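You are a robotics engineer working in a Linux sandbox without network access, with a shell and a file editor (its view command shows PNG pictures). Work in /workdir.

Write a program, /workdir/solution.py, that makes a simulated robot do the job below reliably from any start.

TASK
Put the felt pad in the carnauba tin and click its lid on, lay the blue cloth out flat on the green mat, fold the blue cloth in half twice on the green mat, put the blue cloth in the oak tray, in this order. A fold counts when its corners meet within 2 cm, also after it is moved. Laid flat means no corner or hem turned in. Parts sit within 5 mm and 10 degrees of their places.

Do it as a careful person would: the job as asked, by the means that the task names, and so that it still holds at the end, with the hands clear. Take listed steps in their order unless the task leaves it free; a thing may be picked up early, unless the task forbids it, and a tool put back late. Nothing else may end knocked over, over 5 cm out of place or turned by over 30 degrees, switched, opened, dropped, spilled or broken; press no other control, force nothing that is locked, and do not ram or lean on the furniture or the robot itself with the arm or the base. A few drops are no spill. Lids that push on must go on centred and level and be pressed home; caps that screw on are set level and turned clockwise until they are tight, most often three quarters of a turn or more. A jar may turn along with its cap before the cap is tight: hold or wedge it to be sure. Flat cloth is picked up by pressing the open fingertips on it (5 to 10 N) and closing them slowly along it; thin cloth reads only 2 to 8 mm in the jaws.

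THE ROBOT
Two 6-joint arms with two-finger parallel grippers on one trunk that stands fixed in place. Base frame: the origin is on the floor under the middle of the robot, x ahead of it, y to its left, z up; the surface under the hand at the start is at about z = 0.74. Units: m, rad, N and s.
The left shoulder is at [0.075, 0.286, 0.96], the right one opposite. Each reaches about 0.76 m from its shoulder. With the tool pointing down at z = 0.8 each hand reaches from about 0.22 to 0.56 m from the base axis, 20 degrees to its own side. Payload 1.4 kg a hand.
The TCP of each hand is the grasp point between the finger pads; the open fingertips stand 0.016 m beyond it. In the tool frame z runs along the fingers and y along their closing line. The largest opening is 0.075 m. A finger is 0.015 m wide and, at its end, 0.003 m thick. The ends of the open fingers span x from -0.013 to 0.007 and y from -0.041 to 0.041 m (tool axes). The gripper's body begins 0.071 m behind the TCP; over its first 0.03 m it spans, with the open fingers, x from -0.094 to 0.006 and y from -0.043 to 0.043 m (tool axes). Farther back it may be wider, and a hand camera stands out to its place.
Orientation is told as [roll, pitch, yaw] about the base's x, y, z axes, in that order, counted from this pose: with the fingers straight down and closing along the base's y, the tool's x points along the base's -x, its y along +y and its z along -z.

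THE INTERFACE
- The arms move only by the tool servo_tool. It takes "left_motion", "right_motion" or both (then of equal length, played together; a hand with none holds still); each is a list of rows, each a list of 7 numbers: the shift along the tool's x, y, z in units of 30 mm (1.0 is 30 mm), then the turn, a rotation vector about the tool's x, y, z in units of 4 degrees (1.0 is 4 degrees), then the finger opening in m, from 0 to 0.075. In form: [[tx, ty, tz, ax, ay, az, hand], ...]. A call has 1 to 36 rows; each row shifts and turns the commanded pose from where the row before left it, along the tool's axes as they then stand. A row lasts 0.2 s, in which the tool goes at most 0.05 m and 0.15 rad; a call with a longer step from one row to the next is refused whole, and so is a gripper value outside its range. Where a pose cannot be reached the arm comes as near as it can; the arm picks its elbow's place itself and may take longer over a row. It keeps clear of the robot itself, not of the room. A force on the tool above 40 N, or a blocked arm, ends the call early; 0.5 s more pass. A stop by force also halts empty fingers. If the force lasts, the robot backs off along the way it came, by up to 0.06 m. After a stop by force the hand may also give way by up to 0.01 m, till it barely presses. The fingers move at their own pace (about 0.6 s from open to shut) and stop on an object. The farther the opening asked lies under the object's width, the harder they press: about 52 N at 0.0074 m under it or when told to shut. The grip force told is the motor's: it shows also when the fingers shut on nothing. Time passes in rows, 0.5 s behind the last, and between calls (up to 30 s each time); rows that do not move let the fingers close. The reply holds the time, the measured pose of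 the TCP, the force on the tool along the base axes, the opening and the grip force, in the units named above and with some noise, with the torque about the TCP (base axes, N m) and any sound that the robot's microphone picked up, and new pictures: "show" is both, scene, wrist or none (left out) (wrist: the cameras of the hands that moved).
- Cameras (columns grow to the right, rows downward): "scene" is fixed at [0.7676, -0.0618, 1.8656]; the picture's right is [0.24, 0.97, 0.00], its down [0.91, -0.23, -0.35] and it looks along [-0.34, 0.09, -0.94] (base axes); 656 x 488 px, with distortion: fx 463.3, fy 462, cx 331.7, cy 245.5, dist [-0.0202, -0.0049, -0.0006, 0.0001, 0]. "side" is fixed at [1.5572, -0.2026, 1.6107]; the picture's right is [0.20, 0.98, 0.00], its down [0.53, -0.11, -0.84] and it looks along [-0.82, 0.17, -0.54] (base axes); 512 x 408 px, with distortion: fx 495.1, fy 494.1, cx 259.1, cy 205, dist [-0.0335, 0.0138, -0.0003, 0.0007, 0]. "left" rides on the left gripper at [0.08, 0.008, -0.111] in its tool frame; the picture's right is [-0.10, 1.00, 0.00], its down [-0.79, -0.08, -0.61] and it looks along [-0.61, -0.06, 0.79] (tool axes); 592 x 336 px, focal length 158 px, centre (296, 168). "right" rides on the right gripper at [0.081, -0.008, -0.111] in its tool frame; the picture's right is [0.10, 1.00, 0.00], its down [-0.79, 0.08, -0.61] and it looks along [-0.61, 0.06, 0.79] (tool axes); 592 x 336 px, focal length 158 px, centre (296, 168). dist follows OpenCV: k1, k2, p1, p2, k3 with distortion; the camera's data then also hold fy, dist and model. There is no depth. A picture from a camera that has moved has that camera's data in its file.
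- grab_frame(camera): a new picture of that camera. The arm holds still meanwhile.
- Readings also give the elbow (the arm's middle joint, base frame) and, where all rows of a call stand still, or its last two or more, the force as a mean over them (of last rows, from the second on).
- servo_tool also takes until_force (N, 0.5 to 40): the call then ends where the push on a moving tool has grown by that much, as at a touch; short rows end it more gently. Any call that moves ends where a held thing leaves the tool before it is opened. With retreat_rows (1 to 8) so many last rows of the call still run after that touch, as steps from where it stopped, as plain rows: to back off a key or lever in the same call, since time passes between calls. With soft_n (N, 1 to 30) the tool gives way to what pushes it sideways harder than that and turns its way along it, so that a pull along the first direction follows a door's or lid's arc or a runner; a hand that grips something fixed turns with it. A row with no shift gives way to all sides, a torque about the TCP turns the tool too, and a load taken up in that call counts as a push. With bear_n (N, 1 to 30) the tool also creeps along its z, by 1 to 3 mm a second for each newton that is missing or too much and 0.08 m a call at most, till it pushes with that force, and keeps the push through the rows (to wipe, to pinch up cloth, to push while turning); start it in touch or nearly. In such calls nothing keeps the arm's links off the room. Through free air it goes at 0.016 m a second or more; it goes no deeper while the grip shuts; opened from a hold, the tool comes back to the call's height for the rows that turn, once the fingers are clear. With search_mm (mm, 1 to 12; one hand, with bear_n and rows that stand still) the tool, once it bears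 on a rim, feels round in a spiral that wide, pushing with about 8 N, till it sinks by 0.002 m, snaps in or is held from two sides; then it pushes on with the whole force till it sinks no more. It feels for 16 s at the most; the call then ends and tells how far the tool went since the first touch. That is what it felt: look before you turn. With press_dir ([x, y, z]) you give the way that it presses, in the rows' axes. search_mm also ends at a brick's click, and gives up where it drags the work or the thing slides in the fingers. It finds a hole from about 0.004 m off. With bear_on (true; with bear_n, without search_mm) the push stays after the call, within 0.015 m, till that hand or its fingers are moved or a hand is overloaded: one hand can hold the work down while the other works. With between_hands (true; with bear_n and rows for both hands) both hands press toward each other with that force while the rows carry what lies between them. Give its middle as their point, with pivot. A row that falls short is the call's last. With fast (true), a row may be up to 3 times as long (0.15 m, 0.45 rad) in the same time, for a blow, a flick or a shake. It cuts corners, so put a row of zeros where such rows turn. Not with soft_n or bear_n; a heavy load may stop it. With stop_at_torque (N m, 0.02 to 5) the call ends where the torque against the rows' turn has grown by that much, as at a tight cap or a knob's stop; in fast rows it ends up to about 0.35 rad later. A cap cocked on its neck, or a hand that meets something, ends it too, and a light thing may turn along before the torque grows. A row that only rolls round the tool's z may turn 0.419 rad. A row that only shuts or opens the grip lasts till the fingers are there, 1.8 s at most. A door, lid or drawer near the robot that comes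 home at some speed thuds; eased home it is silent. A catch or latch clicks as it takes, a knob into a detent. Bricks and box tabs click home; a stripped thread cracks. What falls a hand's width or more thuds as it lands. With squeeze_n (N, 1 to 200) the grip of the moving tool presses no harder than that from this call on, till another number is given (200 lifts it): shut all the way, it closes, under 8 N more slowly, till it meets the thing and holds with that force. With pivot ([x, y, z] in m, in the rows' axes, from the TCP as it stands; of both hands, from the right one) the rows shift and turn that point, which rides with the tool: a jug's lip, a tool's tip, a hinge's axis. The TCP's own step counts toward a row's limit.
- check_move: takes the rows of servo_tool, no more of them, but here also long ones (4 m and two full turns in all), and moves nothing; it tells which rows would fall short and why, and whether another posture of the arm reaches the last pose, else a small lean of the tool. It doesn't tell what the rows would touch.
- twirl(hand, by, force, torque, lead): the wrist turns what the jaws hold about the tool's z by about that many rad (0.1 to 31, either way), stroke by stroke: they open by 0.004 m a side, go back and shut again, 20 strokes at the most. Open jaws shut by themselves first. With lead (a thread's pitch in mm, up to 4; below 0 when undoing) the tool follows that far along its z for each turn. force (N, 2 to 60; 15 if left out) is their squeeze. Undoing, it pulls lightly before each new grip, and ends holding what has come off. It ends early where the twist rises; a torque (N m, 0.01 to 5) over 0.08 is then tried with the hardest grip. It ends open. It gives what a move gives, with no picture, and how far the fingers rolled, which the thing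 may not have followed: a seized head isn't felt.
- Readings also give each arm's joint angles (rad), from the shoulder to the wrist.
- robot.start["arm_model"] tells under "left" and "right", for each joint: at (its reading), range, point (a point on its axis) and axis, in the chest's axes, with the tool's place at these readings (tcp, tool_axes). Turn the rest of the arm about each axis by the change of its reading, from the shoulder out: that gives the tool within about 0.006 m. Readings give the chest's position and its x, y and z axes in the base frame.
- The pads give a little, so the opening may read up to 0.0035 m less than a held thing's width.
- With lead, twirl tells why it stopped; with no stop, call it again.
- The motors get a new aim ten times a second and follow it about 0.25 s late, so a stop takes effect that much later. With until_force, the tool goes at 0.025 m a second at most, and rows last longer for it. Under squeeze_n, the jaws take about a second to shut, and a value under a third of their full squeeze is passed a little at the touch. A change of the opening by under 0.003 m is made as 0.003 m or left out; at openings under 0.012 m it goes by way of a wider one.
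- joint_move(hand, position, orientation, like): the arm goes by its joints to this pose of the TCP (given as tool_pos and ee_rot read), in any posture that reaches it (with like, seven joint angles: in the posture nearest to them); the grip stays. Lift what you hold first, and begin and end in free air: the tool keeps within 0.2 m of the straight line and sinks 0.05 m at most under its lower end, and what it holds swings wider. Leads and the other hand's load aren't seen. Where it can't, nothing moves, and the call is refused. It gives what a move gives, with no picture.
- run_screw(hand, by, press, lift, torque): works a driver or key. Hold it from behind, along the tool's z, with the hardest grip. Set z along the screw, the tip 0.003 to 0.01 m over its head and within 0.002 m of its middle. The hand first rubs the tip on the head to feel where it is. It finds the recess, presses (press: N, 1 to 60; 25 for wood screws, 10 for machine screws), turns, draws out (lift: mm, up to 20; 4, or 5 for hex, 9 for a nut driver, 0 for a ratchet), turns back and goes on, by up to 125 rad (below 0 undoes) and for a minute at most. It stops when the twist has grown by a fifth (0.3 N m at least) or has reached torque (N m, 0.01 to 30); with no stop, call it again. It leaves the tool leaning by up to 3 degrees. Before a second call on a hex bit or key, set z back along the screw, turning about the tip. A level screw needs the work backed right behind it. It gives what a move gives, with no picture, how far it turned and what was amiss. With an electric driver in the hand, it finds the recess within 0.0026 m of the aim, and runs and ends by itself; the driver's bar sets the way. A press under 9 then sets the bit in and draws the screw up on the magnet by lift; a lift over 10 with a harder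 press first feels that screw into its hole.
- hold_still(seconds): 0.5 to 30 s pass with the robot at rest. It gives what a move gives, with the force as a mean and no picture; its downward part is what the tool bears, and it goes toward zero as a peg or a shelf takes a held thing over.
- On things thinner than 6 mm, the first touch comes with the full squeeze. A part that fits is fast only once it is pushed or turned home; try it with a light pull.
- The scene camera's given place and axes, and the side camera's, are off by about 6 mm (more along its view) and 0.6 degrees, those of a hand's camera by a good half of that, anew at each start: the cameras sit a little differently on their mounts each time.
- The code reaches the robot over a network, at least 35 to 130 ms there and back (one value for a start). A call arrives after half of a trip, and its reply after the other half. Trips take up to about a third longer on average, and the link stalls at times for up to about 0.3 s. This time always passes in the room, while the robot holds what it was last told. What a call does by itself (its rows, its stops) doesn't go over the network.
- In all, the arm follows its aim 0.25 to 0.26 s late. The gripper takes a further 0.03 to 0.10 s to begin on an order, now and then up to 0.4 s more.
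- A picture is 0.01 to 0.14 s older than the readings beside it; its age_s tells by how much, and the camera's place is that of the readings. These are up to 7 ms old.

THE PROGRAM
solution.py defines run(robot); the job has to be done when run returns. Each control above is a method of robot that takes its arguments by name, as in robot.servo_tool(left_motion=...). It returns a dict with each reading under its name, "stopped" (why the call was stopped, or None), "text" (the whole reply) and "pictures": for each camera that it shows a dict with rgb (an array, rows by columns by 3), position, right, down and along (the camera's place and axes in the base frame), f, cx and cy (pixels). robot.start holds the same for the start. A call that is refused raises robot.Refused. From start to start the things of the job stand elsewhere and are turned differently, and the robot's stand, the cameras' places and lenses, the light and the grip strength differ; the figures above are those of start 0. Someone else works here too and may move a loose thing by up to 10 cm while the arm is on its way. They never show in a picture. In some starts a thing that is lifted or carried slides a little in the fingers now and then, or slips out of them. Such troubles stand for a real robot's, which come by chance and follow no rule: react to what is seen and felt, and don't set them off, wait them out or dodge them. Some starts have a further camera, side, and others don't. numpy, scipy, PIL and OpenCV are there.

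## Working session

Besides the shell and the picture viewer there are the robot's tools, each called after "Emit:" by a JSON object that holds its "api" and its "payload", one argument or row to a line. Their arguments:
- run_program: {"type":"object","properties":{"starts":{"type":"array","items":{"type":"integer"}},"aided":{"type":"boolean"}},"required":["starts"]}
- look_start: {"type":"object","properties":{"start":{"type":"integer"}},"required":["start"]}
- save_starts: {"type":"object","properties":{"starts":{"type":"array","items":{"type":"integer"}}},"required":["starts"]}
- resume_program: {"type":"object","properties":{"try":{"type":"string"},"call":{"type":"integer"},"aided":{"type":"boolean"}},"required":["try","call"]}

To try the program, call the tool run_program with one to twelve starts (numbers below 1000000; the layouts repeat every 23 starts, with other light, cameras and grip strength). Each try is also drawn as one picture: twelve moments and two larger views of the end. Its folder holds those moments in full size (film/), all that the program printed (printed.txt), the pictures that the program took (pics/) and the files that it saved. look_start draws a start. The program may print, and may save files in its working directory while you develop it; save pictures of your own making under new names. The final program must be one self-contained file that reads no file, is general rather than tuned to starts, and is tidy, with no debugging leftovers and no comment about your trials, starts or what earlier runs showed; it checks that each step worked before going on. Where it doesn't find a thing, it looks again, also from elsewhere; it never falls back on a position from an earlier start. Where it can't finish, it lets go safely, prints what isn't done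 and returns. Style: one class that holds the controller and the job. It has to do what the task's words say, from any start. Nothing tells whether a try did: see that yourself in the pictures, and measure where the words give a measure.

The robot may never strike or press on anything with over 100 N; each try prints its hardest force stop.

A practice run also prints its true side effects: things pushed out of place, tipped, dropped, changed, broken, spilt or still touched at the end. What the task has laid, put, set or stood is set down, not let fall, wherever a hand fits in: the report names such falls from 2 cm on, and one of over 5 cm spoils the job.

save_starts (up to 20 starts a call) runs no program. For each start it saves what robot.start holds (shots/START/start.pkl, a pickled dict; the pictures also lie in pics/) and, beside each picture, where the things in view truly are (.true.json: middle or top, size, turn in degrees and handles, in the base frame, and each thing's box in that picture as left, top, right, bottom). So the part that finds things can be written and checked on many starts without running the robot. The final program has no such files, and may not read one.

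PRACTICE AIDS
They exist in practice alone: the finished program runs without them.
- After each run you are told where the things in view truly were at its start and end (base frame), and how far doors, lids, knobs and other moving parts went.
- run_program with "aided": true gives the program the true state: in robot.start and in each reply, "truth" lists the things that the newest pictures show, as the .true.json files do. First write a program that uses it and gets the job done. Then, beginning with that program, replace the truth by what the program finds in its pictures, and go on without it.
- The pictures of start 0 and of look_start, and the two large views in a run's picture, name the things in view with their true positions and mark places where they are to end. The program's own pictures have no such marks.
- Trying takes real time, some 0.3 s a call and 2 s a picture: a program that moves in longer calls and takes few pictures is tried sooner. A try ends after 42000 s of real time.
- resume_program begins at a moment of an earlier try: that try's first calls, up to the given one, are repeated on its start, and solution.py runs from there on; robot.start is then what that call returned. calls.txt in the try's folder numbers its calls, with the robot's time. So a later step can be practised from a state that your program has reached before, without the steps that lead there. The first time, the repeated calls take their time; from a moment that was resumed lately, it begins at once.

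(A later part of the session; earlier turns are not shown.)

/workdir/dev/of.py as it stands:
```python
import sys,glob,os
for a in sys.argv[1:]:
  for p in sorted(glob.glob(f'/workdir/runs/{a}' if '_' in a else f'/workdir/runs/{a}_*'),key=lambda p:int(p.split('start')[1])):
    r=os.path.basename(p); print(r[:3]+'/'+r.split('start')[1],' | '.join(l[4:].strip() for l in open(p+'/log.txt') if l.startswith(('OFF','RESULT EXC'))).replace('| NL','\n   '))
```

Emit:
{"api": "run_program", "payload": {
  "starts": [1,2,4,5,7,10,13,16,18,19,21,22],
  "aided": true
}}

```text
start 1: the program ran to its end; ended at 273 s after 228 calls; force stops 0; side effects: none; picture: runs/064_start1/film.png
truly, at the start (base frame, m): felt pad middle [0.47, -0.484, 0.757], turned -41.0 degrees; carnauba tin lid middle [0.431, -0.628, 0.765], turned -131.0 degrees; blue cloth middle [0.507, 0.168, 0.761], its own corners [[0.46, 0.208, 0.741], [0.419, 0.128, 0.759], [0.609, 0.141, 0.741], [0.541, 0.289, 0.741]], 24% lying open; green mat top [0.52, -0.13, 0.74], turned -90.0 degrees; oak tray top [0.499, -0.48, 0.748], turned -41.0 degrees; carnauba wax tin middle [0.359, -0.566, 0.769], turned -41.0 degrees; oak tray middle [0.472, -0.512, 0.756], turned -41.0 degrees
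truly, at the end (base frame, m): felt pad middle [0.287, -0.509, 0.777], turned 24.0 degrees; carnauba tin lid middle [0.344, -0.562, 0.765], turned -67.0 degrees; blue cloth middle [0.507, 0.168, 0.761], its own corners [[0.46, 0.208, 0.741], [0.419, 0.128, 0.759], [0.609, 0.141, 0.741], [0.541, 0.289, 0.741]], 24% lying open; green mat top [0.52, -0.13, 0.74], turned -90.0 degrees; oak tray top [0.499, -0.48, 0.748], turned -41.0 degrees; carnauba wax tin middle [0.291, -0.513, 0.77], turned -8.0 degrees; oak tray middle [0.472, -0.512, 0.756], turned -41.0 degrees
 real 317 cpu 5

start 2: the program ran to its end; ended at 168 s after 130 calls; force stops 0; side effects: none; picture: runs/064_start2/film.png
truly, at the start (base frame, m): felt pad middle [0.4, -0.487, 0.757], turned -152.0 degrees; carnauba tin lid middle [0.28, -0.398, 0.765], turned 118.0 degrees; blue cloth middle [0.446, 0.201, 0.76], its own corners [[0.408, 0.254, 0.741], [0.347, 0.184, 0.757], [0.532, 0.161, 0.741], [0.526, 0.308, 0.741]], 24% lying open; green mat top [0.42, -0.18, 0.74], turned -90.0 degrees; oak tray top [0.392, -0.515, 0.748], turned -152.0 degrees; carnauba wax tin middle [0.364, -0.354, 0.769], turned -152.0 degrees; oak tray middle [0.373, -0.478, 0.756], turned -152.0 degrees
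truly, at the end (base frame, m): felt pad middle [0.427, -0.361, 0.777], turned -154.0 degrees; carnauba tin lid middle [0.429, -0.363, 0.787], turned 111.0 degrees; blue cloth middle [0.446, 0.201, 0.76], its own corners [[0.408, 0.254, 0.741], [0.347, 0.184, 0.757], [0.532, 0.161, 0.741], [0.526, 0.308, 0.741]], 24% lying open; green mat top [0.42, -0.18, 0.74], turned -90.0 degrees; oak tray top [0.395, -0.523, 0.748], turned -174.0 degrees; oak tray middle [0.391, -0.482, 0.756], turned -174.0 degrees; carnauba wax tin middle [0.429, -0.363, 0.769], turned -173.0 degrees
 real 167 cpu 7

start 4: the program ran to its end; ended at 150 s after 105 calls; force stops 0; side effects: none; picture: runs/064_start4/film.png
truly, at the start (base frame, m): felt pad middle [0.512, -0.299, 0.757], turned 146.0 degrees; carnauba tin lid middle [0.533, -0.151, 0.765], turned 56.0 degrees; blue cloth middle [0.575, 0.292, 0.76], its own corners [[0.563, 0.361, 0.741], [0.483, 0.311, 0.752], [0.651, 0.264, 0.742], [0.685, 0.324, 0.741]], 22% lying open; green mat top [0.52, -0.03, 0.74], turned -90.0 degrees; oak tray top [0.484, -0.306, 0.748], turned 146.0 degrees; oak tray middle [0.507, -0.271, 0.756], turned 146.0 degrees
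truly, at the end (base frame, m): felt pad middle [0.63, -0.214, 0.777], turned 170.0 degrees; carnauba tin lid middle [0.628, -0.214, 0.787], turned 46.0 degrees; blue cloth middle [0.575, 0.292, 0.76], its own corners [[0.563, 0.361, 0.741], [0.483, 0.311, 0.752], [0.651, 0.264, 0.742], [0.685, 0.324, 0.741]], 22% lying open; green mat top [0.52, -0.03, 0.74], turned -90.0 degrees; oak tray top [0.494, -0.312, 0.748], turned 145.0 degrees
 real 149 cpu 6

start 5: the program ran to its end; ended at 110 s after 90 calls; force stops 0; side effects: none; picture: runs/064_start5/film.png
truly, at the start (base frame, m): felt pad middle [0.456, -0.479, 0.757], turned -21.0 degrees; carnauba tin lid middle [0.469, -0.628, 0.765], turned -111.0 degrees; blue cloth middle [0.556, 0.204, 0.76], its own corners [[0.527, 0.264, 0.741], [0.475, 0.183, 0.753], [0.625, 0.195, 0.741], [0.6, 0.32, 0.741]], 22% lying open; green mat top [0.52, -0.13, 0.74], turned -90.0 degrees; oak tray top [0.483, -0.466, 0.748], turned -21.0 degrees; carnauba wax tin middle [0.38, -0.594, 0.769], turned -21.0 degrees; oak tray middle [0.468, -0.505, 0.756], turned -21.0 degrees
truly, at the end (base frame, m): felt pad middle [0.388, -0.593, 0.777], turned -3.0 degrees; carnauba tin lid middle [0.388, -0.596, 0.787], turned -71.0 degrees; blue cloth middle [0.556, 0.204, 0.76], its own corners [[0.527, 0.264, 0.741], [0.475, 0.183, 0.753], [0.625, 0.195, 0.741], [0.6, 0.32, 0.741]], 22% lying open; green mat top [0.52, -0.13, 0.74], turned -90.0 degrees; oak tray top [0.489, -0.467, 0.748], turned -21.0 degrees; carnauba wax tin middle [0.388, -0.596, 0.769], turned -8.0 degrees; oak tray middle [0.474, -0.506, 0.756], turned -21.0 degrees
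 real 118 cpu 5

start 7: the program ran to its end; ended at 114 s after 90 calls; force stops 0; side effects: none; picture: runs/064_start7/film.png
truly, at the start (base frame, m): felt pad middle [0.443, -0.473, 0.757], turned 91.0 degrees; carnauba tin lid middle [0.576, -0.406, 0.765], turned 1.0 degrees; blue cloth middle [0.496, 0.241, 0.758], its own corners [[0.444, 0.27, 0.741], [0.416, 0.173, 0.75], [0.589, 0.243, 0.743], [0.544, 0.37, 0.741]], 26% lying open; green mat top [0.47, -0.08, 0.74], turned -90.0 degrees; oak tray top [0.421, -0.454, 0.748], turned 91.0 degrees; oak tray middle [0.463, -0.453, 0.756], turned 91.0 degrees; carnauba wax tin middle [0.578, -0.501, 0.769], turned 91.0 degrees
truly, at the end (base frame, m): felt pad middle [0.577, -0.503, 0.777], turned 105.0 degrees; carnauba tin lid middle [0.575, -0.501, 0.787], turned -9.0 degrees; blue cloth middle [0.496, 0.241, 0.758], its own corners [[0.444, 0.27, 0.741], [0.416, 0.173, 0.75], [0.589, 0.243, 0.743], [0.544, 0.37, 0.741]], 26% lying open; green mat top [0.47, -0.08, 0.74], turned -90.0 degrees; oak tray top [0.418, -0.453, 0.748], turned 91.0 degrees; oak tray middle [0.46, -0.452, 0.756], turned 91.0 degrees
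 real 111 cpu 4

start 10: the program ran to its end; ended at 118 s after 91 calls; force stops 0; side effects: none; picture: runs/064_start10/film.png
truly, at the start (base frame, m): felt pad middle [0.414, -0.396, 0.757], turned 37.0 degrees; carnauba tin lid middle [0.546, -0.465, 0.765], turned -53.0 degrees; blue cloth middle [0.516, 0.184, 0.759], its own corners [[0.48, 0.238, 0.741], [0.416, 0.174, 0.743], [0.593, 0.182, 0.741], [0.618, 0.275, 0.741]], 23% lying open; green mat top [0.47, -0.13, 0.74], turned -90.0 degrees; oak tray top [0.417, -0.366, 0.748], turned 37.0 degrees; carnauba wax tin middle [0.47, -0.521, 0.769], turned 37.0 degrees; oak tray middle [0.442, -0.4, 0.756], turned 37.0 degrees
truly, at the end (base frame, m): felt pad middle [0.47, -0.523, 0.777], turned 21.0 degrees; carnauba tin lid middle [0.469, -0.524, 0.787], turned -63.0 degrees; blue cloth middle [0.516, 0.184, 0.759], its own corners [[0.48, 0.238, 0.741], [0.416, 0.174, 0.743], [0.593, 0.182, 0.741], [0.618, 0.275, 0.741]], 23% lying open; green mat top [0.47, -0.13, 0.74], turned -90.0 degrees; oak tray top [0.415, -0.368, 0.748], turned 36.0 degrees; carnauba wax tin middle [0.469, -0.524, 0.769], turned 35.0 degrees; oak tray middle [0.44, -0.402, 0.756], turned 36.0 degrees
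 real 117 cpu 5

start 13: the program ran to its end; ended at 141 s after 111 calls; force stops 1, the hardest at 40 N; side effects: none; picture: runs/064_start13/film.png
truly, at the start (base frame, m): felt pad middle [0.328, -0.411, 0.757], turned -20.0 degrees; carnauba tin lid middle [0.343, -0.559, 0.765], turned -110.0 degrees; blue cloth middle [0.406, 0.218, 0.76], its own corners [[0.371, 0.271, 0.741], [0.316, 0.19, 0.751], [0.481, 0.223, 0.741], [0.467, 0.327, 0.741]], 22% lying open; green mat top [0.42, -0.13, 0.74], turned -90.0 degrees; oak tray top [0.354, -0.397, 0.748], turned -20.0 degrees; oak tray middle [0.34, -0.436, 0.756], turned -20.0 degrees; carnauba wax tin middle [0.254, -0.526, 0.769], turned -20.0 degrees
truly, at the end (base frame, m): felt pad middle [0.267, -0.532, 0.777], turned -43.0 degrees; carnauba tin lid middle [0.265, -0.532, 0.787], turned -88.0 degrees; blue cloth middle [0.406, 0.218, 0.76], its own corners [[0.371, 0.271, 0.741], [0.316, 0.19, 0.751], [0.481, 0.223, 0.741], [0.467, 0.327, 0.741]], 22% lying open; green mat top [0.42, -0.13, 0.74], turned -90.0 degrees; oak tray top [0.363, -0.4, 0.748], turned -19.0 degrees; carnauba wax tin middle [0.265, -0.532, 0.769], turned -18.0 degrees; oak tray middle [0.349, -0.44, 0.756], turned -19.0 degrees
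 real 144 cpu 6

start 16: the program ran to its end; ended at 367 s after 192 calls; force stops 0; side effects: carnauba tin tipped; carnauba tin on the floor; carnauba pad on the floor; picture: runs/064_start16/film.png
truly, at the start (base frame, m): felt pad middle [0.563, -0.334, 0.757], turned -63.0 degrees; carnauba tin lid middle [0.472, -0.453, 0.765], turned -153.0 degrees; blue cloth middle [0.628, 0.244, 0.757], its own corners [[0.571, 0.268, 0.741], [0.553, 0.182, 0.758], [0.742, 0.267, 0.741], [0.665, 0.367, 0.741]], 27% lying open; green mat top [0.57, -0.13, 0.74], turned -90.0 degrees; oak tray top [0.591, -0.342, 0.748], turned -63.0 degrees; carnauba wax tin middle [0.43, -0.368, 0.769], turned -63.0 degrees; oak tray middle [0.554, -0.361, 0.756], turned -63.0 degrees
truly, at the end (base frame, m): felt pad middle [-0.177, -0.683, 0.009], turned 17.0 degrees; carnauba tin lid middle [0.455, -0.448, 0.765], turned -158.0 degrees; blue cloth middle [0.628, 0.244, 0.757], its own corners [[0.571, 0.268, 0.741], [0.553, 0.182, 0.758], [0.742, 0.267, 0.741], [0.665, 0.367, 0.741]], 27% lying open; green mat top [0.57, -0.13, 0.74], turned -90.0 degrees; oak tray top [0.584, -0.35, 0.748], turned -69.0 degrees
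 real 422 cpu 15

start 18: the program ran to its end; ended at 113 s after 92 calls; force stops 0; side effects: none; picture: runs/064_start18/film.png
truly, at the start (base frame, m): felt pad middle [0.5, -0.459, 0.757], turned -164.0 degrees; carnauba tin lid middle [0.4, -0.348, 0.765], turned 106.0 degrees; blue cloth middle [0.447, 0.22, 0.759], its own corners [[0.404, 0.268, 0.741], [0.353, 0.187, 0.743], [0.542, 0.179, 0.741], [0.535, 0.324, 0.741]], 27% lying open; green mat top [0.47, -0.13, 0.74], turned -90.0 degrees; oak tray top [0.487, -0.486, 0.748], turned -164.0 degrees; oak tray middle [0.475, -0.445, 0.756], turned -164.0 degrees; carnauba wax tin middle [0.491, -0.322, 0.769], turned -164.0 degrees
truly, at the end (base frame, m): felt pad middle [0.496, -0.325, 0.777], turned -149.0 degrees; carnauba tin lid middle [0.494, -0.326, 0.787], turned 137.0 degrees; blue cloth middle [0.447, 0.22, 0.759], its own corners [[0.404, 0.268, 0.741], [0.353, 0.187, 0.743], [0.542, 0.179, 0.741], [0.535, 0.324, 0.741]], 27% lying open; green mat top [0.47, -0.13, 0.74], turned -90.0 degrees; oak tray top [0.484, -0.489, 0.748], turned -165.0 degrees; oak tray middle [0.473, -0.449, 0.756], turned -165.0 degrees
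 real 111 cpu 5

start 19: the program ran to its end; ended at 120 s after 95 calls; force stops 0; side effects: none; picture: runs/064_start19/film.png
truly, at the start (base frame, m): felt pad middle [0.569, -0.421, 0.757], turned -125.0 degrees; carnauba tin lid middle [0.422, -0.398, 0.765], turned 145.0 degrees; blue cloth middle [0.524, 0.27, 0.759], its own corners [[0.464, 0.305, 0.741], [0.443, 0.212, 0.759], [0.613, 0.292, 0.741], [0.567, 0.392, 0.741]], 26% lying open; green mat top [0.52, -0.13, 0.74], turned -90.0 degrees; oak tray top [0.575, -0.45, 0.748], turned -125.0 degrees; carnauba wax tin middle [0.476, -0.32, 0.769], turned -125.0 degrees; oak tray middle [0.541, -0.426, 0.756], turned -125.0 degrees
truly, at the end (base frame, m): felt pad middle [0.488, -0.32, 0.777], turned -117.0 degrees; carnauba tin lid middle [0.486, -0.322, 0.787], turned 156.0 degrees; blue cloth middle [0.524, 0.27, 0.759], its own corners [[0.464, 0.305, 0.741], [0.443, 0.212, 0.759], [0.613, 0.292, 0.741], [0.567, 0.392, 0.741]], 26% lying open; green mat top [0.52, -0.13, 0.74], turned -90.0 degrees; oak tray top [0.58, -0.456, 0.748], turned -127.0 degrees; carnauba wax tin middle [0.486, -0.322, 0.769], turned -127.0 degrees; oak tray middle [0.546, -0.431, 0.756], turned -127.0 degrees
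 real 120 cpu 5

start 21: the program ran to its end; ended at 426 s after 306 calls; force stops 0; side effects: carnauba tin on the floor; carnauba pad on the floor; picture: runs/064_start21/film.png
truly, at the start (base frame, m): felt pad middle [0.504, -0.333, 0.757], turned -21.0 degrees; carnauba tin lid middle [0.517, -0.482, 0.765], turned -111.0 degrees; blue cloth middle [0.523, 0.199, 0.757], its own corners [[0.497, 0.255, 0.741], [0.431, 0.195, 0.761], [0.625, 0.15, 0.743], [0.619, 0.284, 0.741]], 26% lying open; green mat top [0.52, -0.08, 0.74], turned -90.0 degrees; oak tray top [0.531, -0.32, 0.748], turned -21.0 degrees; carnauba wax tin middle [0.428, -0.448, 0.769], turned -21.0 degrees; oak tray middle [0.516, -0.359, 0.756], turned -21.0 degrees
truly, at the end (base frame, m): felt pad middle [0.286, -0.127, 0.009], turned 17.0 degrees; carnauba tin lid middle [0.422, -0.448, 0.764], turned -52.0 degrees; blue cloth middle [0.523, 0.199, 0.757], its own corners [[0.497, 0.255, 0.741], [0.431, 0.195, 0.761], [0.625, 0.15, 0.743], [0.619, 0.284, 0.741]], 26% lying open; green mat top [0.52, -0.08, 0.74], turned -90.0 degrees; oak tray top [0.529, -0.334, 0.748], turned -20.0 degrees; oak tray middle [0.515, -0.374, 0.756], turned -20.0 degrees
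 real 453 cpu 14

start 22: the program ran to its end; ended at 166 s after 124 calls; force stops 0; side effects: none; picture: runs/064_start22/film.png
truly, at the start (base frame, m): felt pad middle [0.46, -0.38, 0.757], turned 28.0 degrees; carnauba tin lid middle [0.58, -0.468, 0.765], turned -62.0 degrees; blue cloth middle [0.541, 0.28, 0.759], its own corners [[0.508, 0.339, 0.741], [0.457, 0.274, 0.753], [0.629, 0.248, 0.741], [0.631, 0.371, 0.753]], 22% lying open; green mat top [0.52, -0.08, 0.74], turned -90.0 degrees; oak tray top [0.467, -0.351, 0.748], turned 28.0 degrees; carnauba wax tin middle [0.496, -0.512, 0.769], turned 28.0 degrees; oak tray middle [0.487, -0.388, 0.756], turned 28.0 degrees
truly, at the end (base frame, m): felt pad middle [0.5, -0.521, 0.777], turned 11.0 degrees; carnauba tin lid middle [0.499, -0.523, 0.787], turned -55.0 degrees; blue cloth middle [0.541, 0.28, 0.759], its own corners [[0.508, 0.339, 0.741], [0.457, 0.274, 0.753], [0.629, 0.248, 0.741], [0.631, 0.371, 0.753]], 22% lying open; green mat top [0.52, -0.08, 0.74], turned -90.0 degrees; oak tray top [0.466, -0.362, 0.748], turned 29.0 degrees; carnauba wax tin middle [0.499, -0.523, 0.769], turned 25.0 degrees; oak tray middle [0.486, -0.398, 0.756], turned 29.0 degrees
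 real 160 cpu 7
```

```bash
cd /workdir; python3 dev/of.py 064
```

```text
064/1 pad t66 [0,-2,8] | seat -5.2 | click 45 False | seat -4.7 | click 45 False | seat -7.0 | click 45 False | seat -7.6 | click 45 False | seat -7.2 | click 45 False | seat -6.0 | click 45 False | lid [-8. -1.] | lid [1. 2.] | lid [10.  9.] | lid [5. 7.] | the lid would not click on | entry 225 94 [0,0] | [0,0,0] right [1,2] | [0,0,0]
064/2 pad t52 [-2,1,8] | seat -0.4 | click 25 True | lid [ 2. -1.] | t82 [0,0,18] | entry -45 73 [0,-70] | [-2,0,-384] scene [0,3] | [2,-8,-384]
064/4 pad t64 [3,0,8] | seat 0.6 | click 21 True | lid [0. 1.] | t98 [0,0,18] | entry 45 101 [0,-138] | [-4,8,17] scene [0,-1] | [10,-6,-35]
064/5 pad t52 [0,2,8] | seat 0.7 | click 21 True | lid [ 2. -2.] | t82 [0,0,18] | entry 225 114 [46,0] | [-8,2,0] scene [0,2] | [6,0,0]
064/7 pad t56 [1,-2,8] | seat 2.3 | click 21 True | lid [ 2. -2.] | t87 [0,0,18] | entry 45 46 [-37,0] | [9,-4,0] scene [1,0] | [-4,0,0]
064/10 pad t58 [1,1,8] | seat 0.3 | click 17 True | lid [ 1. -1.] | t88 [0,0,18] | entry 135 82 [0,-99] | [-2,5,0] scene [0,3] | [-2,-2,0]
064/13 pad t55 [0,1,8] | seat 0.4 | click 21 True | lid [ 2. -2.] | t83 [0,0,18] | entry 225 115 [131,-58] | [1,2,17] scene [1,0] | [8,-4,17]
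064/16 pad t64 [-2,2,8] | lid None | lid None | lid None | lid None | the lid would not click on | entry 225 72 [-94,-119] | [2,3,52] scene [0,0] | [-8,-6,-105]
064/18 pad t53 [1,1,8] | seat -0.5 | click 21 True | lid [1. 0.] | t85 [0,0,18] | entry -45 61 [-52,-43] | [6,3,-35] scene [1,0] | [-4,-4,-35]
064/19 pad t55 [2,1,8] | seat -0.6 | click 21 True | lid [ 2. -0.] | t85 [0,0,18] | entry -45 101 [0,-61] | [-2,11,-17] scene [0,1] | [4,-4,-52]
064/21 pad t61 [0,1,9] | seat -4.9 | click 45 False | seat -4.7 | click 45 False | seat -4.6 | click 45 False | seat -4.6 | click 45 False | seat -4.6 | click 45 False | seat -3.6 | click 45 False | lid [-17.  -4.] | lid [-8.  6.] | lid None | lid [-8.  7.] | the lid would not click on | entry 225 114 [0,-83] | [-2,7,35] scene [1,2] | [-2,-14,0]
064/22 pad t52 [1,3,8] | seat 0.1 | click 21 True | lid [ 2. -0.] | t85 [0,0,18] | entry 135 73 [0,-62] | [4,4,17] scene [-1,-1] | [-2,-12,17]
```

```bash
cd /workdir && wc -l src/* && cat src/10_head.py src/50_ctrl.py
```

```text
   58 src/10_head.py
  212 src/20_geom.py
  153 src/30_vision.py
   96 src/40_tray_vision.py
   87 src/42_cloth_vision.py
  230 src/50_ctrl.py
  215 src/60_tray.py
  271 src/70_cloth.py
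    3 src/90_tail.py
 1325 total
"""Packs a waxing kit away: pad into the tin, lid on, cloth laid flat, folded twice, into the tray.

The mat's edges tie the scene camera and both arms into one frame, in which all places are told.
A pose is a 4 x 4 matrix with the tool's axes and the point between the fingertips.
"""
from collections import namedtuple
from contextlib import suppress
from itertools import permutations, product

import cv2
import numpy as np
from scipy import ndimage
from scipy.interpolate import interp1d
from scipy.optimize import least_squares
from scipy.spatial.transform import Rotation

# The things of the job (m).
TABLE = 0.74
MAT = 0.44
CLOTH = 0.325
TRAY_FLOOR, LEDGE_TOP, TRAY_TOP = TABLE + 0.008, TABLE + 0.018, TABLE + 0.032
TRAY_INNER, TRAY_WALL, TRAY_OUTER, TRAY_LEDGE = 0.104, 0.109, 0.114, 0.198  # from the middle of its well
RUN_UP = 0.31  # from the folded cloth to the middle of the well
Round = namedtuple("Round", "name radius height look")
PAD = Round("felt pad", 0.0195, 0.019, "felt")
TIN = Round("tin", 0.025, 0.032, "wax")  # as it stands out of the ledge
LID = Round("lid", 0.028, 0.013, "metal")
SEAT = LEDGE_TOP + 0.023  # the lower edge of the lid on the tin
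WOOD, BLUE = -0.25, 0.28  # against the mat, wood is less blue than the first, the cloth more than the second

# The robot.
SIDE = {"left": 1, "right": -1}
OTHER = {"left": "right", "right": "left"}
OPEN, WIDE_PINCH, PINCH = 0.075, 0.072, 0.038
INSET = 0.02  # from a corner of the cloth to the pinch
ROW_TIME, ROW_SHIFT, ROW_TURN, MOST_ROWS = 0.2, 0.03, np.radians(4), 36
UPPER_ARM, FOREARM, WRIST, ELBOW_SET = 0.264, 0.2522, 0.074, 0.2405
TIP_BEYOND_TCP = 0.016
TIP_FROM_WRIST = np.array([0.0441, 0.0, 0.1664 + TIP_BEYOND_TCP])
HAND_CAMERA = np.array([0.081, 0.0, -0.128])
OPEN_TIPS = np.array([[0.0058, -0.0395, 0.0], [0.0058, 0.0395, 0.0]])  # as the hand's camera sees them
JOINTS_LOW = np.array([-1.4, -1.2, 0.75, -1.45, 0.2, -1.95])
JOINTS_HIGH = np.array([1.4, 1.9, 2.9, 1.47, 2.95, 1.95])
JOINTS_SPARE = np.array([0.1, 0.1, 0.15, 0.06, 0.1, 0.1])
JOINT_STIFFNESS = np.array([80.0, 80.0, 80.0, 10.0, 10.0, 10.0])  # N m / rad
TILTS = sorted(0.04 * np.arange(-16, 43), key=abs)
FINGERS_DOWN = np.diag([-1.0, 1.0, -1.0])
UP = np.array([0.0, 0.0, 1.0])

# How an arm differs from its readings: joint offsets (6), sag (4), shift and turn of its
# mount (6), shift and turn of its camera (6). What is usual, and the spread about that.
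USUAL_ERRORS = np.r_[0, 0.004, 0.009, 0, 0, 0, 0.001, 0, 0.0073, 0.002, 0, 0, 0, 0, -0.018, 0, np.zeros(6)]
ERROR_SPREAD = np.r_[0.006, 0.008, 0.008, 0.06, 0.02, 0.04, 0.0003, 0.0005, 0.001, 0.0015,
                     0.025, 0.02, 0.005, 0.003, 0.004, 0.01, 0.0025, 0.0025, 0.004, 0.006, 0.006, 0.006]

Tip = namedtuple("Tip", "place angle inward yaw", defaults=[None])  # yaw: of the hand, if it matters


# ---------------------------------------------------------------- controller and job

class Job:
    """Drives both arms and does the job. A step that cannot be finished raises RuntimeError."""

    def __init__(self, robot):
        self.robot = robot
        self.clicked = False
        self.note(robot.start)
        self.aim = dict(self.read)
        self.grips = {}
        self.mount = {}
        self.opening = {hand: OPEN for hand in SIDE}
        self.errors = {hand: USUAL_ERRORS.copy() for hand in SIDE}
        self.scene_error = np.zeros(6)
        self.tint = {}
        self.gripper = {}
        self.scene = self.mat = self.spot = self.tray = self.home = self.entry = self.tin = None

    # ------------------------------------------------------------ moving

    def note(self, reply):
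        self.reading, self.read = reply, {}
        self.clicked |= any(sound in str(reply.get("heard")) for sound in ("snap", "click"))
        for hand in SIDE:
            axes = Rotation.from_euler("xyz", reply[hand + "_ee_rot"]).as_matrix() @ FINGERS_DOWN
            self.read[hand] = pose_of(reply[hand + "_tool_pos"] + TIP_BEYOND_TCP * axes[:, 2], axes)

    def corrected(self, hand, read):
        return true_pose(hand, arm_joints(hand, read), self.errors[hand])

    def as_read(self, hand, pose):
        """What the arm reads when the hand is truly at this pose."""
        read = pose
        for _ in range(3):
            joints = arm_joints(hand, read)
            read = arm_pose(hand, joints) @ np.linalg.inv(true_pose(hand, joints, self.errors[hand])) @ pose
        return read

    def pose(self, hand):
        return self.corrected(hand, self.read[hand])

    def aimed(self, hand):
        return self.corrected(hand, self.aim[hand])

    def tip(self, hand):
        return self.pose(hand)[:3, 3]

    def width(self, hand):
        return self.reading[hand + "_gripper_width"]

    def can_reach(self, hand, pose):
        return has_room(pose) and reaches(hand, self.as_read(hand, pose))

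    def reaching(self, hand, point, lean=0.1, yaw=None):
        """A pose with level fingertips that leans as near to the given angle as the arm allows, or None."""
        yaw = outward(hand, point) if yaw is None else yaw
        poses = (leaning(point, yaw, lean + more) for more in TILTS)
        return next((pose for pose in poses if self.can_reach(hand, pose)), None)

    def nearest_to(self, hand, pose):
        """The pose in reach that comes nearest to this one: tilted if need be, else drawn in."""
        inward = at_height(unit([0.4, 0.3 * SIDE[hand]] - pose[:2, 3]), 0)
        for back, tilt in product(np.arange(0, 0.3, 0.01), TILTS):
            near = tilted(shifted(pose, back * inward), outward(hand, pose[:3, 3]), tilt)
            roll = SIDE[hand] * arm_joints(hand, near)[5]
            near = near @ nudge([0, 0, 0, 0, 0, roll - np.clip(roll, -1.8, 1.8)])
            if reaches(hand, near) and self.can_reach(hand, near):
                return near
        raise RuntimeError("a place lies out of reach")

    def play(self, tracks, **options):
        """Sends each hand's list of (pose as read, opening); tells whether it ran to its end."""
        for first in range(0, len(next(iter(tracks.values()))), MOST_ROWS):
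            motions = {}
            for hand, track in tracks.items():
                motions[hand + "_motion"] = []
                for pose, opening in track[first:first + MOST_ROWS]:
                    motions[hand + "_motion"].append(row_between(self.aim[hand], pose, opening))
                    self.aim[hand], self.opening[hand] = pose, opening
            self.note(self.robot.servo_tool(**motions, **options))
            if self.reading["stopped"] or "out of reach" in self.reading["text"]:
                for hand in tracks:
                    self.aim_here(hand)
                return False
        return True

    def aim_here(self, hand):
        """Makes the hand's present pose its aim, which is unknown after a call that ended early."""
        self.aim[hand] = self.read[hand]
        with suppress(self.robot.Refused):
            self.note(self.robot.joint_move(hand=hand, position=self.reading[hand + "_tool_pos"],
                                            orientation=self.reading[hand + "_ee_rot"],
                                            like=self.reading[hand + "_joint angles"]))

    def move(self, ways, speed=0.22, opening=None, rows=1, rest=0, calm=False, **options):
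        """Moves hands together, each straight through its list of poses (None: stay).

        The fingers go to the opening over the first stretch; a stretch has at least so many rows.
        """
        tracks = {hand: [] for hand in ways}
        now = {hand: (self.aim[hand], self.opening[hand]) for hand in ways}
        for stretch in zip(*ways.values()):
            goals = {hand: now[hand][0] if pose is None else within_limits(hand, self.as_read(hand, pose))
                     for hand, pose in zip(ways, stretch)}
            count = max(rows, *(rows_between(now[hand][0], goal, speed) for hand, goal in goals.items()))
            for hand, goal in goals.items():
                pose, gap = now[hand]
                change = 0 if opening is None else opening - gap
                tracks[hand] += [(blend(pose, goal, row / count), gap + change * row / count)
                                 for row in range(1, count + 1)]
                now[hand] = tracks[hand][-1]
        if calm:
            tracks = {hand: calmed([(self.aim[hand], self.opening[hand])] + track) for hand, track in tracks.items()}
        return self.play({hand: track + track[-1:] * rest for hand, track in tracks.items()}, **options)

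    def go(self, hand, *poses, **options):
        return self.move({hand: poses}, **options)

    def settle(self, goals, within=0.0015, tries=3):
        """Works off what friction leaves between free hands and goals near them."""
        for _ in range(tries):
            misses = {hand: goal[:3, 3] - self.tip(hand) for hand, goal in goals.items()}
            misses = {hand: miss for hand, miss in misses.items() if within < length(miss) < 0.03}
            if not misses:
                return
            self.play({hand: [(shifted(self.aim[hand], 0.85 * miss), self.opening[hand])] * 2
                       for hand, miss in misses.items()})

    def travel(self, goals, height=TABLE + 0.11, **options):
        """Takes hands to their goals, crossing the bench at no less than this height."""
        ways = {}
        for hand, goal in goals.items():
            start = self.aimed(hand)
            joints = np.linspace(arm_joints(hand, start), arm_joints(hand, goal), 4)
            way = [start] + [arm_pose(hand, between) for between in joints[1:-1]] + [goal]
            ways[hand] = [shifted(pose, UP * max(0, height - pose[2, 3])) for pose in way] + [goal]
        return self.move(ways, **options)

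    def park(self, *hands):
        """Opens the hands and swings them out to the sides, clear of the scene camera's view."""
        goals = {hand: self.reaching(hand, [0.18, 0.55 * SIDE[hand], 0.98]) for hand in hands or SIDE}
        goals = {hand: goal for hand, goal in goals.items() if length(goal[:3, 3] - self.tip(hand)) > 0.03}
        if goals:
            self.travel(goals, opening=OPEN)

    # ------------------------------------------------------------ looking

    def look(self, camera):
        picture = self.robot.grab_frame(camera=camera)["pictures"][camera]
        rgb = np.asarray(picture["rgb"], np.float32)
        dist = picture.get("dist")
        view = {"rgb": rgb, "grey": rgb.mean(axis=2), "pose": camera_pose(picture),
                "focal": np.array([picture["f"], picture.get("fy") or picture["f"]]),
                "centre": np.array([picture["cx"], picture["cy"]]),
                "dist": np.zeros(5) if dist is None else np.array(dist, float),
                "blind": self.gripper.get(camera, np.zeros(rgb.shape[:2], bool))}
        if camera in SIDE:
            mount = self.mount.setdefault(camera, np.linalg.inv(self.read[camera]) @ view["pose"])
            self.read[camera] = view["pose"] @ np.linalg.inv(mount)  # a hand may creep on after a call
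            view["joints"] = arm_joints(camera, self.read[camera])
            view["pose"] = self.pose(camera) @ mount @ nudge(self.errors[camera][16:])
        else:
            view["pose"] = view["pose"] @ nudge(self.scene_error)
        if self.tint.get(camera) is None:
            self.tint[camera] = mat_tint(view, self.mat)
        tint = self.tint[camera]
        view["colour"] = chroma(rgb) - ((-0.15, -0.22) if tint is None else tint)
        view["blue"] = view["colour"][..., 1] - view["colour"][..., 0]
        return view

    def calibrate(self):
        """Finds the mat, then fits the scene camera and both arms to its edges."""
        for hand in SIDE:
            self.look(hand)
        self.park()
        for _ in range(3):
            self.tint.clear()
            view = self.look("scene")
            self.mat = find_mat(view)
            if self.mat is not None:
                break
        else:
            raise RuntimeError("the green mat was not found")
        self.fit_scene_camera(view)
        views = {hand: [] for hand in SIDE}
        for ahead, aside, height, twist, lean in ((-0.08, 0.32, 0.15, -0.7, 0.0), (0.1, 0.22, 0.16, -0.3, 0.3),
                                                  (0.0, 0.15, 0.2, 0.8, 0.2), (-0.1, 0.15, 0.16, 0.2, -0.1),
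                                                  (-0.1, 0.2, 0.13, -0.1, 0.6)):
            goals = {}
            for hand, side in SIDE.items():
                point = at_height(from_frame(self.mat, [ahead, aside * side]), TABLE + height)
                goals[hand] = self.nearest_to(hand, leaning(point, outward(hand, point) + twist * side, lean))
            self.travel(goals, rest=1)
            for hand in SIDE:
                views[hand].append(self.look(hand))
        for hand in SIDE:
            self.fit_arm(hand, views[hand])

    def fit_scene_camera(self, view):
        rays = sight_lines(view, mat_edge(view))
        spread = np.array([0.006, 0.006, 0.012, 0.01, 0.01, 0.01])

        def misfit(error):
            pixels = off_mat_edge(view["pose"] @ nudge(error * spread), rays, self.mat) * view["focal"][0]
            return np.r_[2 * pixels, error]

        self.scene_error = spread * least_squares(misfit, np.zeros(6), loss="soft_l1").x

    def fit_arm(self, hand, views):
        mount = self.mount[hand]
        self.gripper[hand], tips = gripper_shape(views, project({**views[0], "pose": mount}, OPEN_TIPS))
        sightings = [(view["joints"], sight_lines(view, mat_edge(view))) for view in views]

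        def misfit(scaled, tolerance):
            errors = USUAL_ERRORS + ERROR_SPREAD * scaled
            camera = mount @ nudge(errors[16:])
            pixels = views[0]["focal"][0] * np.concatenate(
                [off_mat_edge(true_pose(hand, joints, errors) @ camera, rays, self.mat)
                 for joints, rays in sightings])
            off_tips = project({**views[0], "pose": camera}, OPEN_TIPS) - tips
            return np.r_[scaled, 3 * off_tips.ravel(), 0.6 * tolerance * np.arctan(pixels / tolerance)]

        scaled = np.zeros(len(USUAL_ERRORS))
        for tolerance in (15, 4, 1.5):
            fit = least_squares(misfit, scaled, args=(tolerance,), ftol=1e-3, max_nfev=15)
            scaled = fit.x
        self.errors[hand] = USUAL_ERRORS + ERROR_SPREAD * scaled
        return np.median(abs(fit.fun[len(scaled):])) / 0.6
```

```bash
cd /workdir && cat src/60_tray.py src/90_tail.py build.sh
```

```text
    def views_of(self, place, height):
        """Pictures of a place, one after the other: the scene camera's, then the right hand's from above."""
        self.park()
        yield self.look("scene")
        for shift in ([0.0, 0.0], [-0.06, 0.06], [0.0, -0.08]):
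            point = at_height(place + shift, TABLE + height)
            self.travel({"right": self.nearest_to("right", leaning(point, outward("right", point), -0.4))}, rest=1)
            yield self.look("right")

    # ------------------------------------------------------------ the tray

    def see_tray(self, near):
        for view in self.views_of(near, 0.2):
            tray = find_tray(view, self.mat)
            if tray is not None:
                self.tray = tray
                return
        raise RuntimeError("the oak tray was not found")

    def slide_tray(self, goal, within):
        """Slides the tray over the bench by the wall that lies most in line with its middle."""
        for _ in range(4):
            shift, middle = goal - self.tray[:2], from_frame(self.tray, [0.04, 0])
            if length(shift) < within:
                return
            grips = []
            for side, along in product(np.pi * np.array([0.5, 1, 1.5]), np.linspace(-0.07, 0.07, 8)):
                place = from_frame(self.tray, TRAY_WALL * heading(side) + along * heading(side + np.pi / 2))
                facing = outward("right", place + shift / 2)
                yaw = facing + wrapped(self.tray[2] + side + np.pi / 2 - facing, np.pi)
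                ends = [self.reaching("right", at_height(end, TRAY_FLOOR + 0.015), yaw=yaw)
                        for end in (place, place + shift)]
                if all(end is not None for end in ends):
                    grips.append((abs(aside(middle, middle + shift, place)), *ends))
            if not grips:
                break
            _, start, end = min(grips, key=lambda grip: grip[0])
            self.travel({"right": shifted(start, 0.025 * UP)}, opening=0.028)
            self.settle({"right": shifted(start, 0.025 * UP)})
            self.go("right", start, speed=0.08)
            self.go("right", None, opening=0.0, squeeze_n=200)
            if self.width("right") > 0.004:
                self.go("right", end, speed=0.06)
                self.settle({"right": end}, within=0.003, tries=1)
            self.let_go("right", opening=0.024)
            self.see_tray(goal)
        if length(goal - self.tray[:2]) > within + 0.01:
            raise RuntimeError("the tray would not slide")

    def plan_bench(self):
        """Chooses where the tray stands during the work, and over which corner of its well the cloth will come."""
        reach = from_frame(self.tray, list(product((-TRAY_OUTER, TRAY_LEDGE), (-TRAY_OUTER, TRAY_OUTER))))
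        away = min(0, self.spot[1] - CLOTH / 2 - 0.045 - reach[:, 1].max())
        plans = []
        for corner, hindrance in ((-1, 0.6), (1, 0.15), (3, 0.0), (5, 0.0)):
            way = self.tray[2] + corner * np.pi / 4
            start = self.tray[0] + RUN_UP * np.cos(way)
            ahead = np.clip(start, max(self.mat[0] - 0.12, 0.35), 0.6) - start
            plans.append((abs(wrapped(way - np.pi / 2)) + hindrance + 4 * abs(ahead), ahead, corner * np.pi / 4))
        _, ahead, self.entry = min(plans)
        return self.tray[:2] + [ahead, away]

    # ------------------------------------------------------------ pad, tin and lid

    def spy(self, view, thing, near, reach):
        """The middle of the top of pad or lid, if it shows near a place."""
        for within in (reach, 0.02):
            on_tin = thing is LID and length(near - self.tin) < 0.02
            level = SEAT if on_tin else level_at(self.tray, near)
            near = find_round(view, thing, near, within, level, thing.look)
            if near is None:
                return None
        return at_height(near, level + thing.height)

    def seek(self, thing):
        middle = from_frame(self.tray, [0.07, 0])
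        for view in self.views_of(middle, 0.16):
            top = self.spy(view, thing, middle, 0.3)
            if top is not None:
                return top
        raise RuntimeError(f"the {thing.name} was not found")

    def seek_tin(self):
        ledge = from_frame(self.tray, [(TRAY_OUTER + TRAY_LEDGE) / 2, 0])
        for view in self.views_of(ledge, 0.16):
            self.tin = find_round(view, TIN, ledge, 0.12, LEDGE_TOP, TIN.look)
            if self.tin is not None and self.see_tin(TIN.look):
                return
        raise RuntimeError("the tin was not found")

    def see_tin(self, look):
        """Measures the open tin's place from close by; tells whether its inside has this look."""
        for height in (0.035, 0.06):
            above = self.reaching("right", at_height(self.tin, LEDGE_TOP + TIN.height + height), 0.2)
            if above is None:
                raise RuntimeError("the tin is out of reach")
            self.travel({"right": above}, height=above[2, 3], opening=OPEN, rest=1)
            place = find_round(self.look("right"), TIN, self.tin, 0.03, LEDGE_TOP, look)
            if place is not None:
                self.tin = place
                return True
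        return False

    def grip_round(self, top, opening):
        """The pose at a round thing's top that keeps the fingers off tin and walls, with a lean that suits the tin."""
        def cramped(twist):
            fingers = rectangle(np.r_[top[:2], outward("right", top) + twist], (0.024, opening + 0.01))
            walls = abs(abs(into_frame(self.tray, fingers)).max(axis=1) - TRAY_WALL) - 0.005
            return 0.002 * abs(twist) - min(walls.min(), length(fingers - self.tin).min() - 0.034, 0.006)

        for twist, lean in product(sorted(np.arange(-1.5, 1.6, 0.25), key=cramped), np.arange(0.1, 0.8, 0.04)):
            grip = leaning(top, outward("right", top) + twist, lean)
            at_tin = leaning(at_height(self.tin, SEAT), outward("right", self.tin), lean)
            if all(self.can_reach("right", shifted(pose, up * UP)) for pose in (grip, at_tin) for up in (-0.02, 0.05)):
                return grip, at_tin
        raise RuntimeError("a part lies out of reach")

    def fetch(self, thing, squeeze):
        """Picks pad or lid up once it stays where it was seen; the pose that holds it on the tin's seat, or None."""
        top, opening = self.seek(thing), 2 * thing.radius + 0.016
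        for _ in range(5):
            grip, at_tin = self.grip_round(top, opening)
            self.travel({"right": shifted(grip, 0.012 * UP)}, height=TRAY_TOP + 0.045, opening=opening, rest=2)
            seen, top = top, self.spy(self.look("right"), thing, top[:2], 0.12)
            if top is None:
                top = self.seek(thing)
            elif length(top - seen) < 0.008:
                break
        else:
            return None
        self.settle({"right": placed(grip, top + 0.005 * UP)})
        self.settle({"right": placed(grip, top - 0.009 * UP)}, tries=2)
        self.go("right", None, opening=0.0, squeeze_n=squeeze)
        depth = top[2] - self.tip("right")[2]
        if self.holds(thing):
            self.go("right", placed(grip, at_height(top, max(top[2], TRAY_TOP + thing.height))), speed=0.1)
        if self.holds(thing):
            return shifted(at_tin, (thing.height - depth) * UP)
        self.let_go("right", opening=opening)
        return None

    def holds(self, thing):
        return -0.011 < self.width("right") - 2 * thing.radius < 0.005

    def bring(self, thing, seated):
        """Carries pad or lid over the tin; the seated pose, corrected for how it sits in the fingers, or None."""
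        above = shifted(seated, 0.02 * UP)
        self.go("right", shifted(above, at_height(0.06 * unit(self.tip("right")[:2] - self.tin), 0)), above,
                speed=0.1, rest=1)
        view = self.look("right")
        tip = self.tip("right")
        middle = find_round(view, thing, tip, 0.015, tip[2] + SEAT - seated[2, 3], "felt", "metal")
        if not self.holds(thing):
            self.let_go("right", opening=OPEN)
            return None
        return seated if middle is None else shifted(seated, at_height(tip[:2] - middle, 0))

    def put_pad_in_tin(self):
        self.seek_tin()
        for _ in range(5):
            seated = self.fetch(PAD, 15)
            seated = None if seated is None else self.bring(PAD, seated)
            if seated is not None:
                self.settle({"right": shifted(seated, 0.014 * UP)}, within=0.001)
                self.settle({"right": shifted(seated, 0.001 * UP)}, tries=2)
                self.let_go("right", opening=self.width("right") + 0.014)
            if self.see_tin(PAD.look):
                return
        raise RuntimeError("the pad would not go into the tin")

    def seat_lid(self, seated):
        """Hooks the tilted lid over the tin's near rim and rolls it level; tells whether it sank onto its seat."""
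        yaw, middle = yaw_of(seated), at_height(self.tin, SEAT + LID.height / 2)

        def held(out, up, tilt=0.0):
            swing = tilted(pose_of(middle, np.eye(3)), yaw, tilt) @ shifted(seated, -middle)
            return shifted(swing, at_height(out * heading(yaw), up))

        self.go("right", held(-0.008, 0.027, 0.33))
        self.settle({"right": held(-0.008, 0.012, 0.33)})
        self.settle({"right": held(0.003, 0.011, 0.33)})
        self.go("right", held(0.008, 0.001), held(0.0, -0.005), rows=6, rest=1)
        print("OFF seat %.1f" % ((self.tip("right")[2] - seated[2, 3]) * 1000))
        return self.tip("right")[2] < seated[2, 3] + 0.004

    def press_home(self):
        """Bears down harder and harder until a click is heard, then eases off."""
        pose = self.pose("right")
        for force in range(9, 46, 4):
            if self.clicked or not self.go("right", pushing("right", pose, -force * UP), rows=2):
                break
        print("OFF click", force, self.clicked)
        self.go("right", pose, rows=3)

    def put_lid_on(self):
        for _ in range(4):
            seated = self.fetch(LID, 200)
            for miss in ([0, 0], [-2, 2], [-2, -2], [3, 0], [0, 4], [0, -4]):
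                aim = None if seated is None else self.bring(LID, seated)
                self.clicked = False
                if aim is None:
                    break
                if self.seat_lid(shifted(aim, turn("z", yaw_of(aim)) @ at_height(miss, 0) / 1000)) or self.clicked:
                    self.press_home()
                if self.clicked:
                    break
                self.go("right", shifted(aim, 0.03 * UP), speed=0.08)
            self.let_go("right", opening=OPEN)
            top = self.spy(self.look("right"), LID, self.tin, 0.02)
            print("OFF lid", None if top is None else ((top[:2] - self.tin) * 1000).round())
            if self.clicked and top is not None:
                return
        raise RuntimeError("the lid would not click on")


def run(robot):
    Job(robot).run()
#!/bin/bash
cd /workdir; cat src/*.py > job.py; python3 -c "import job"
```

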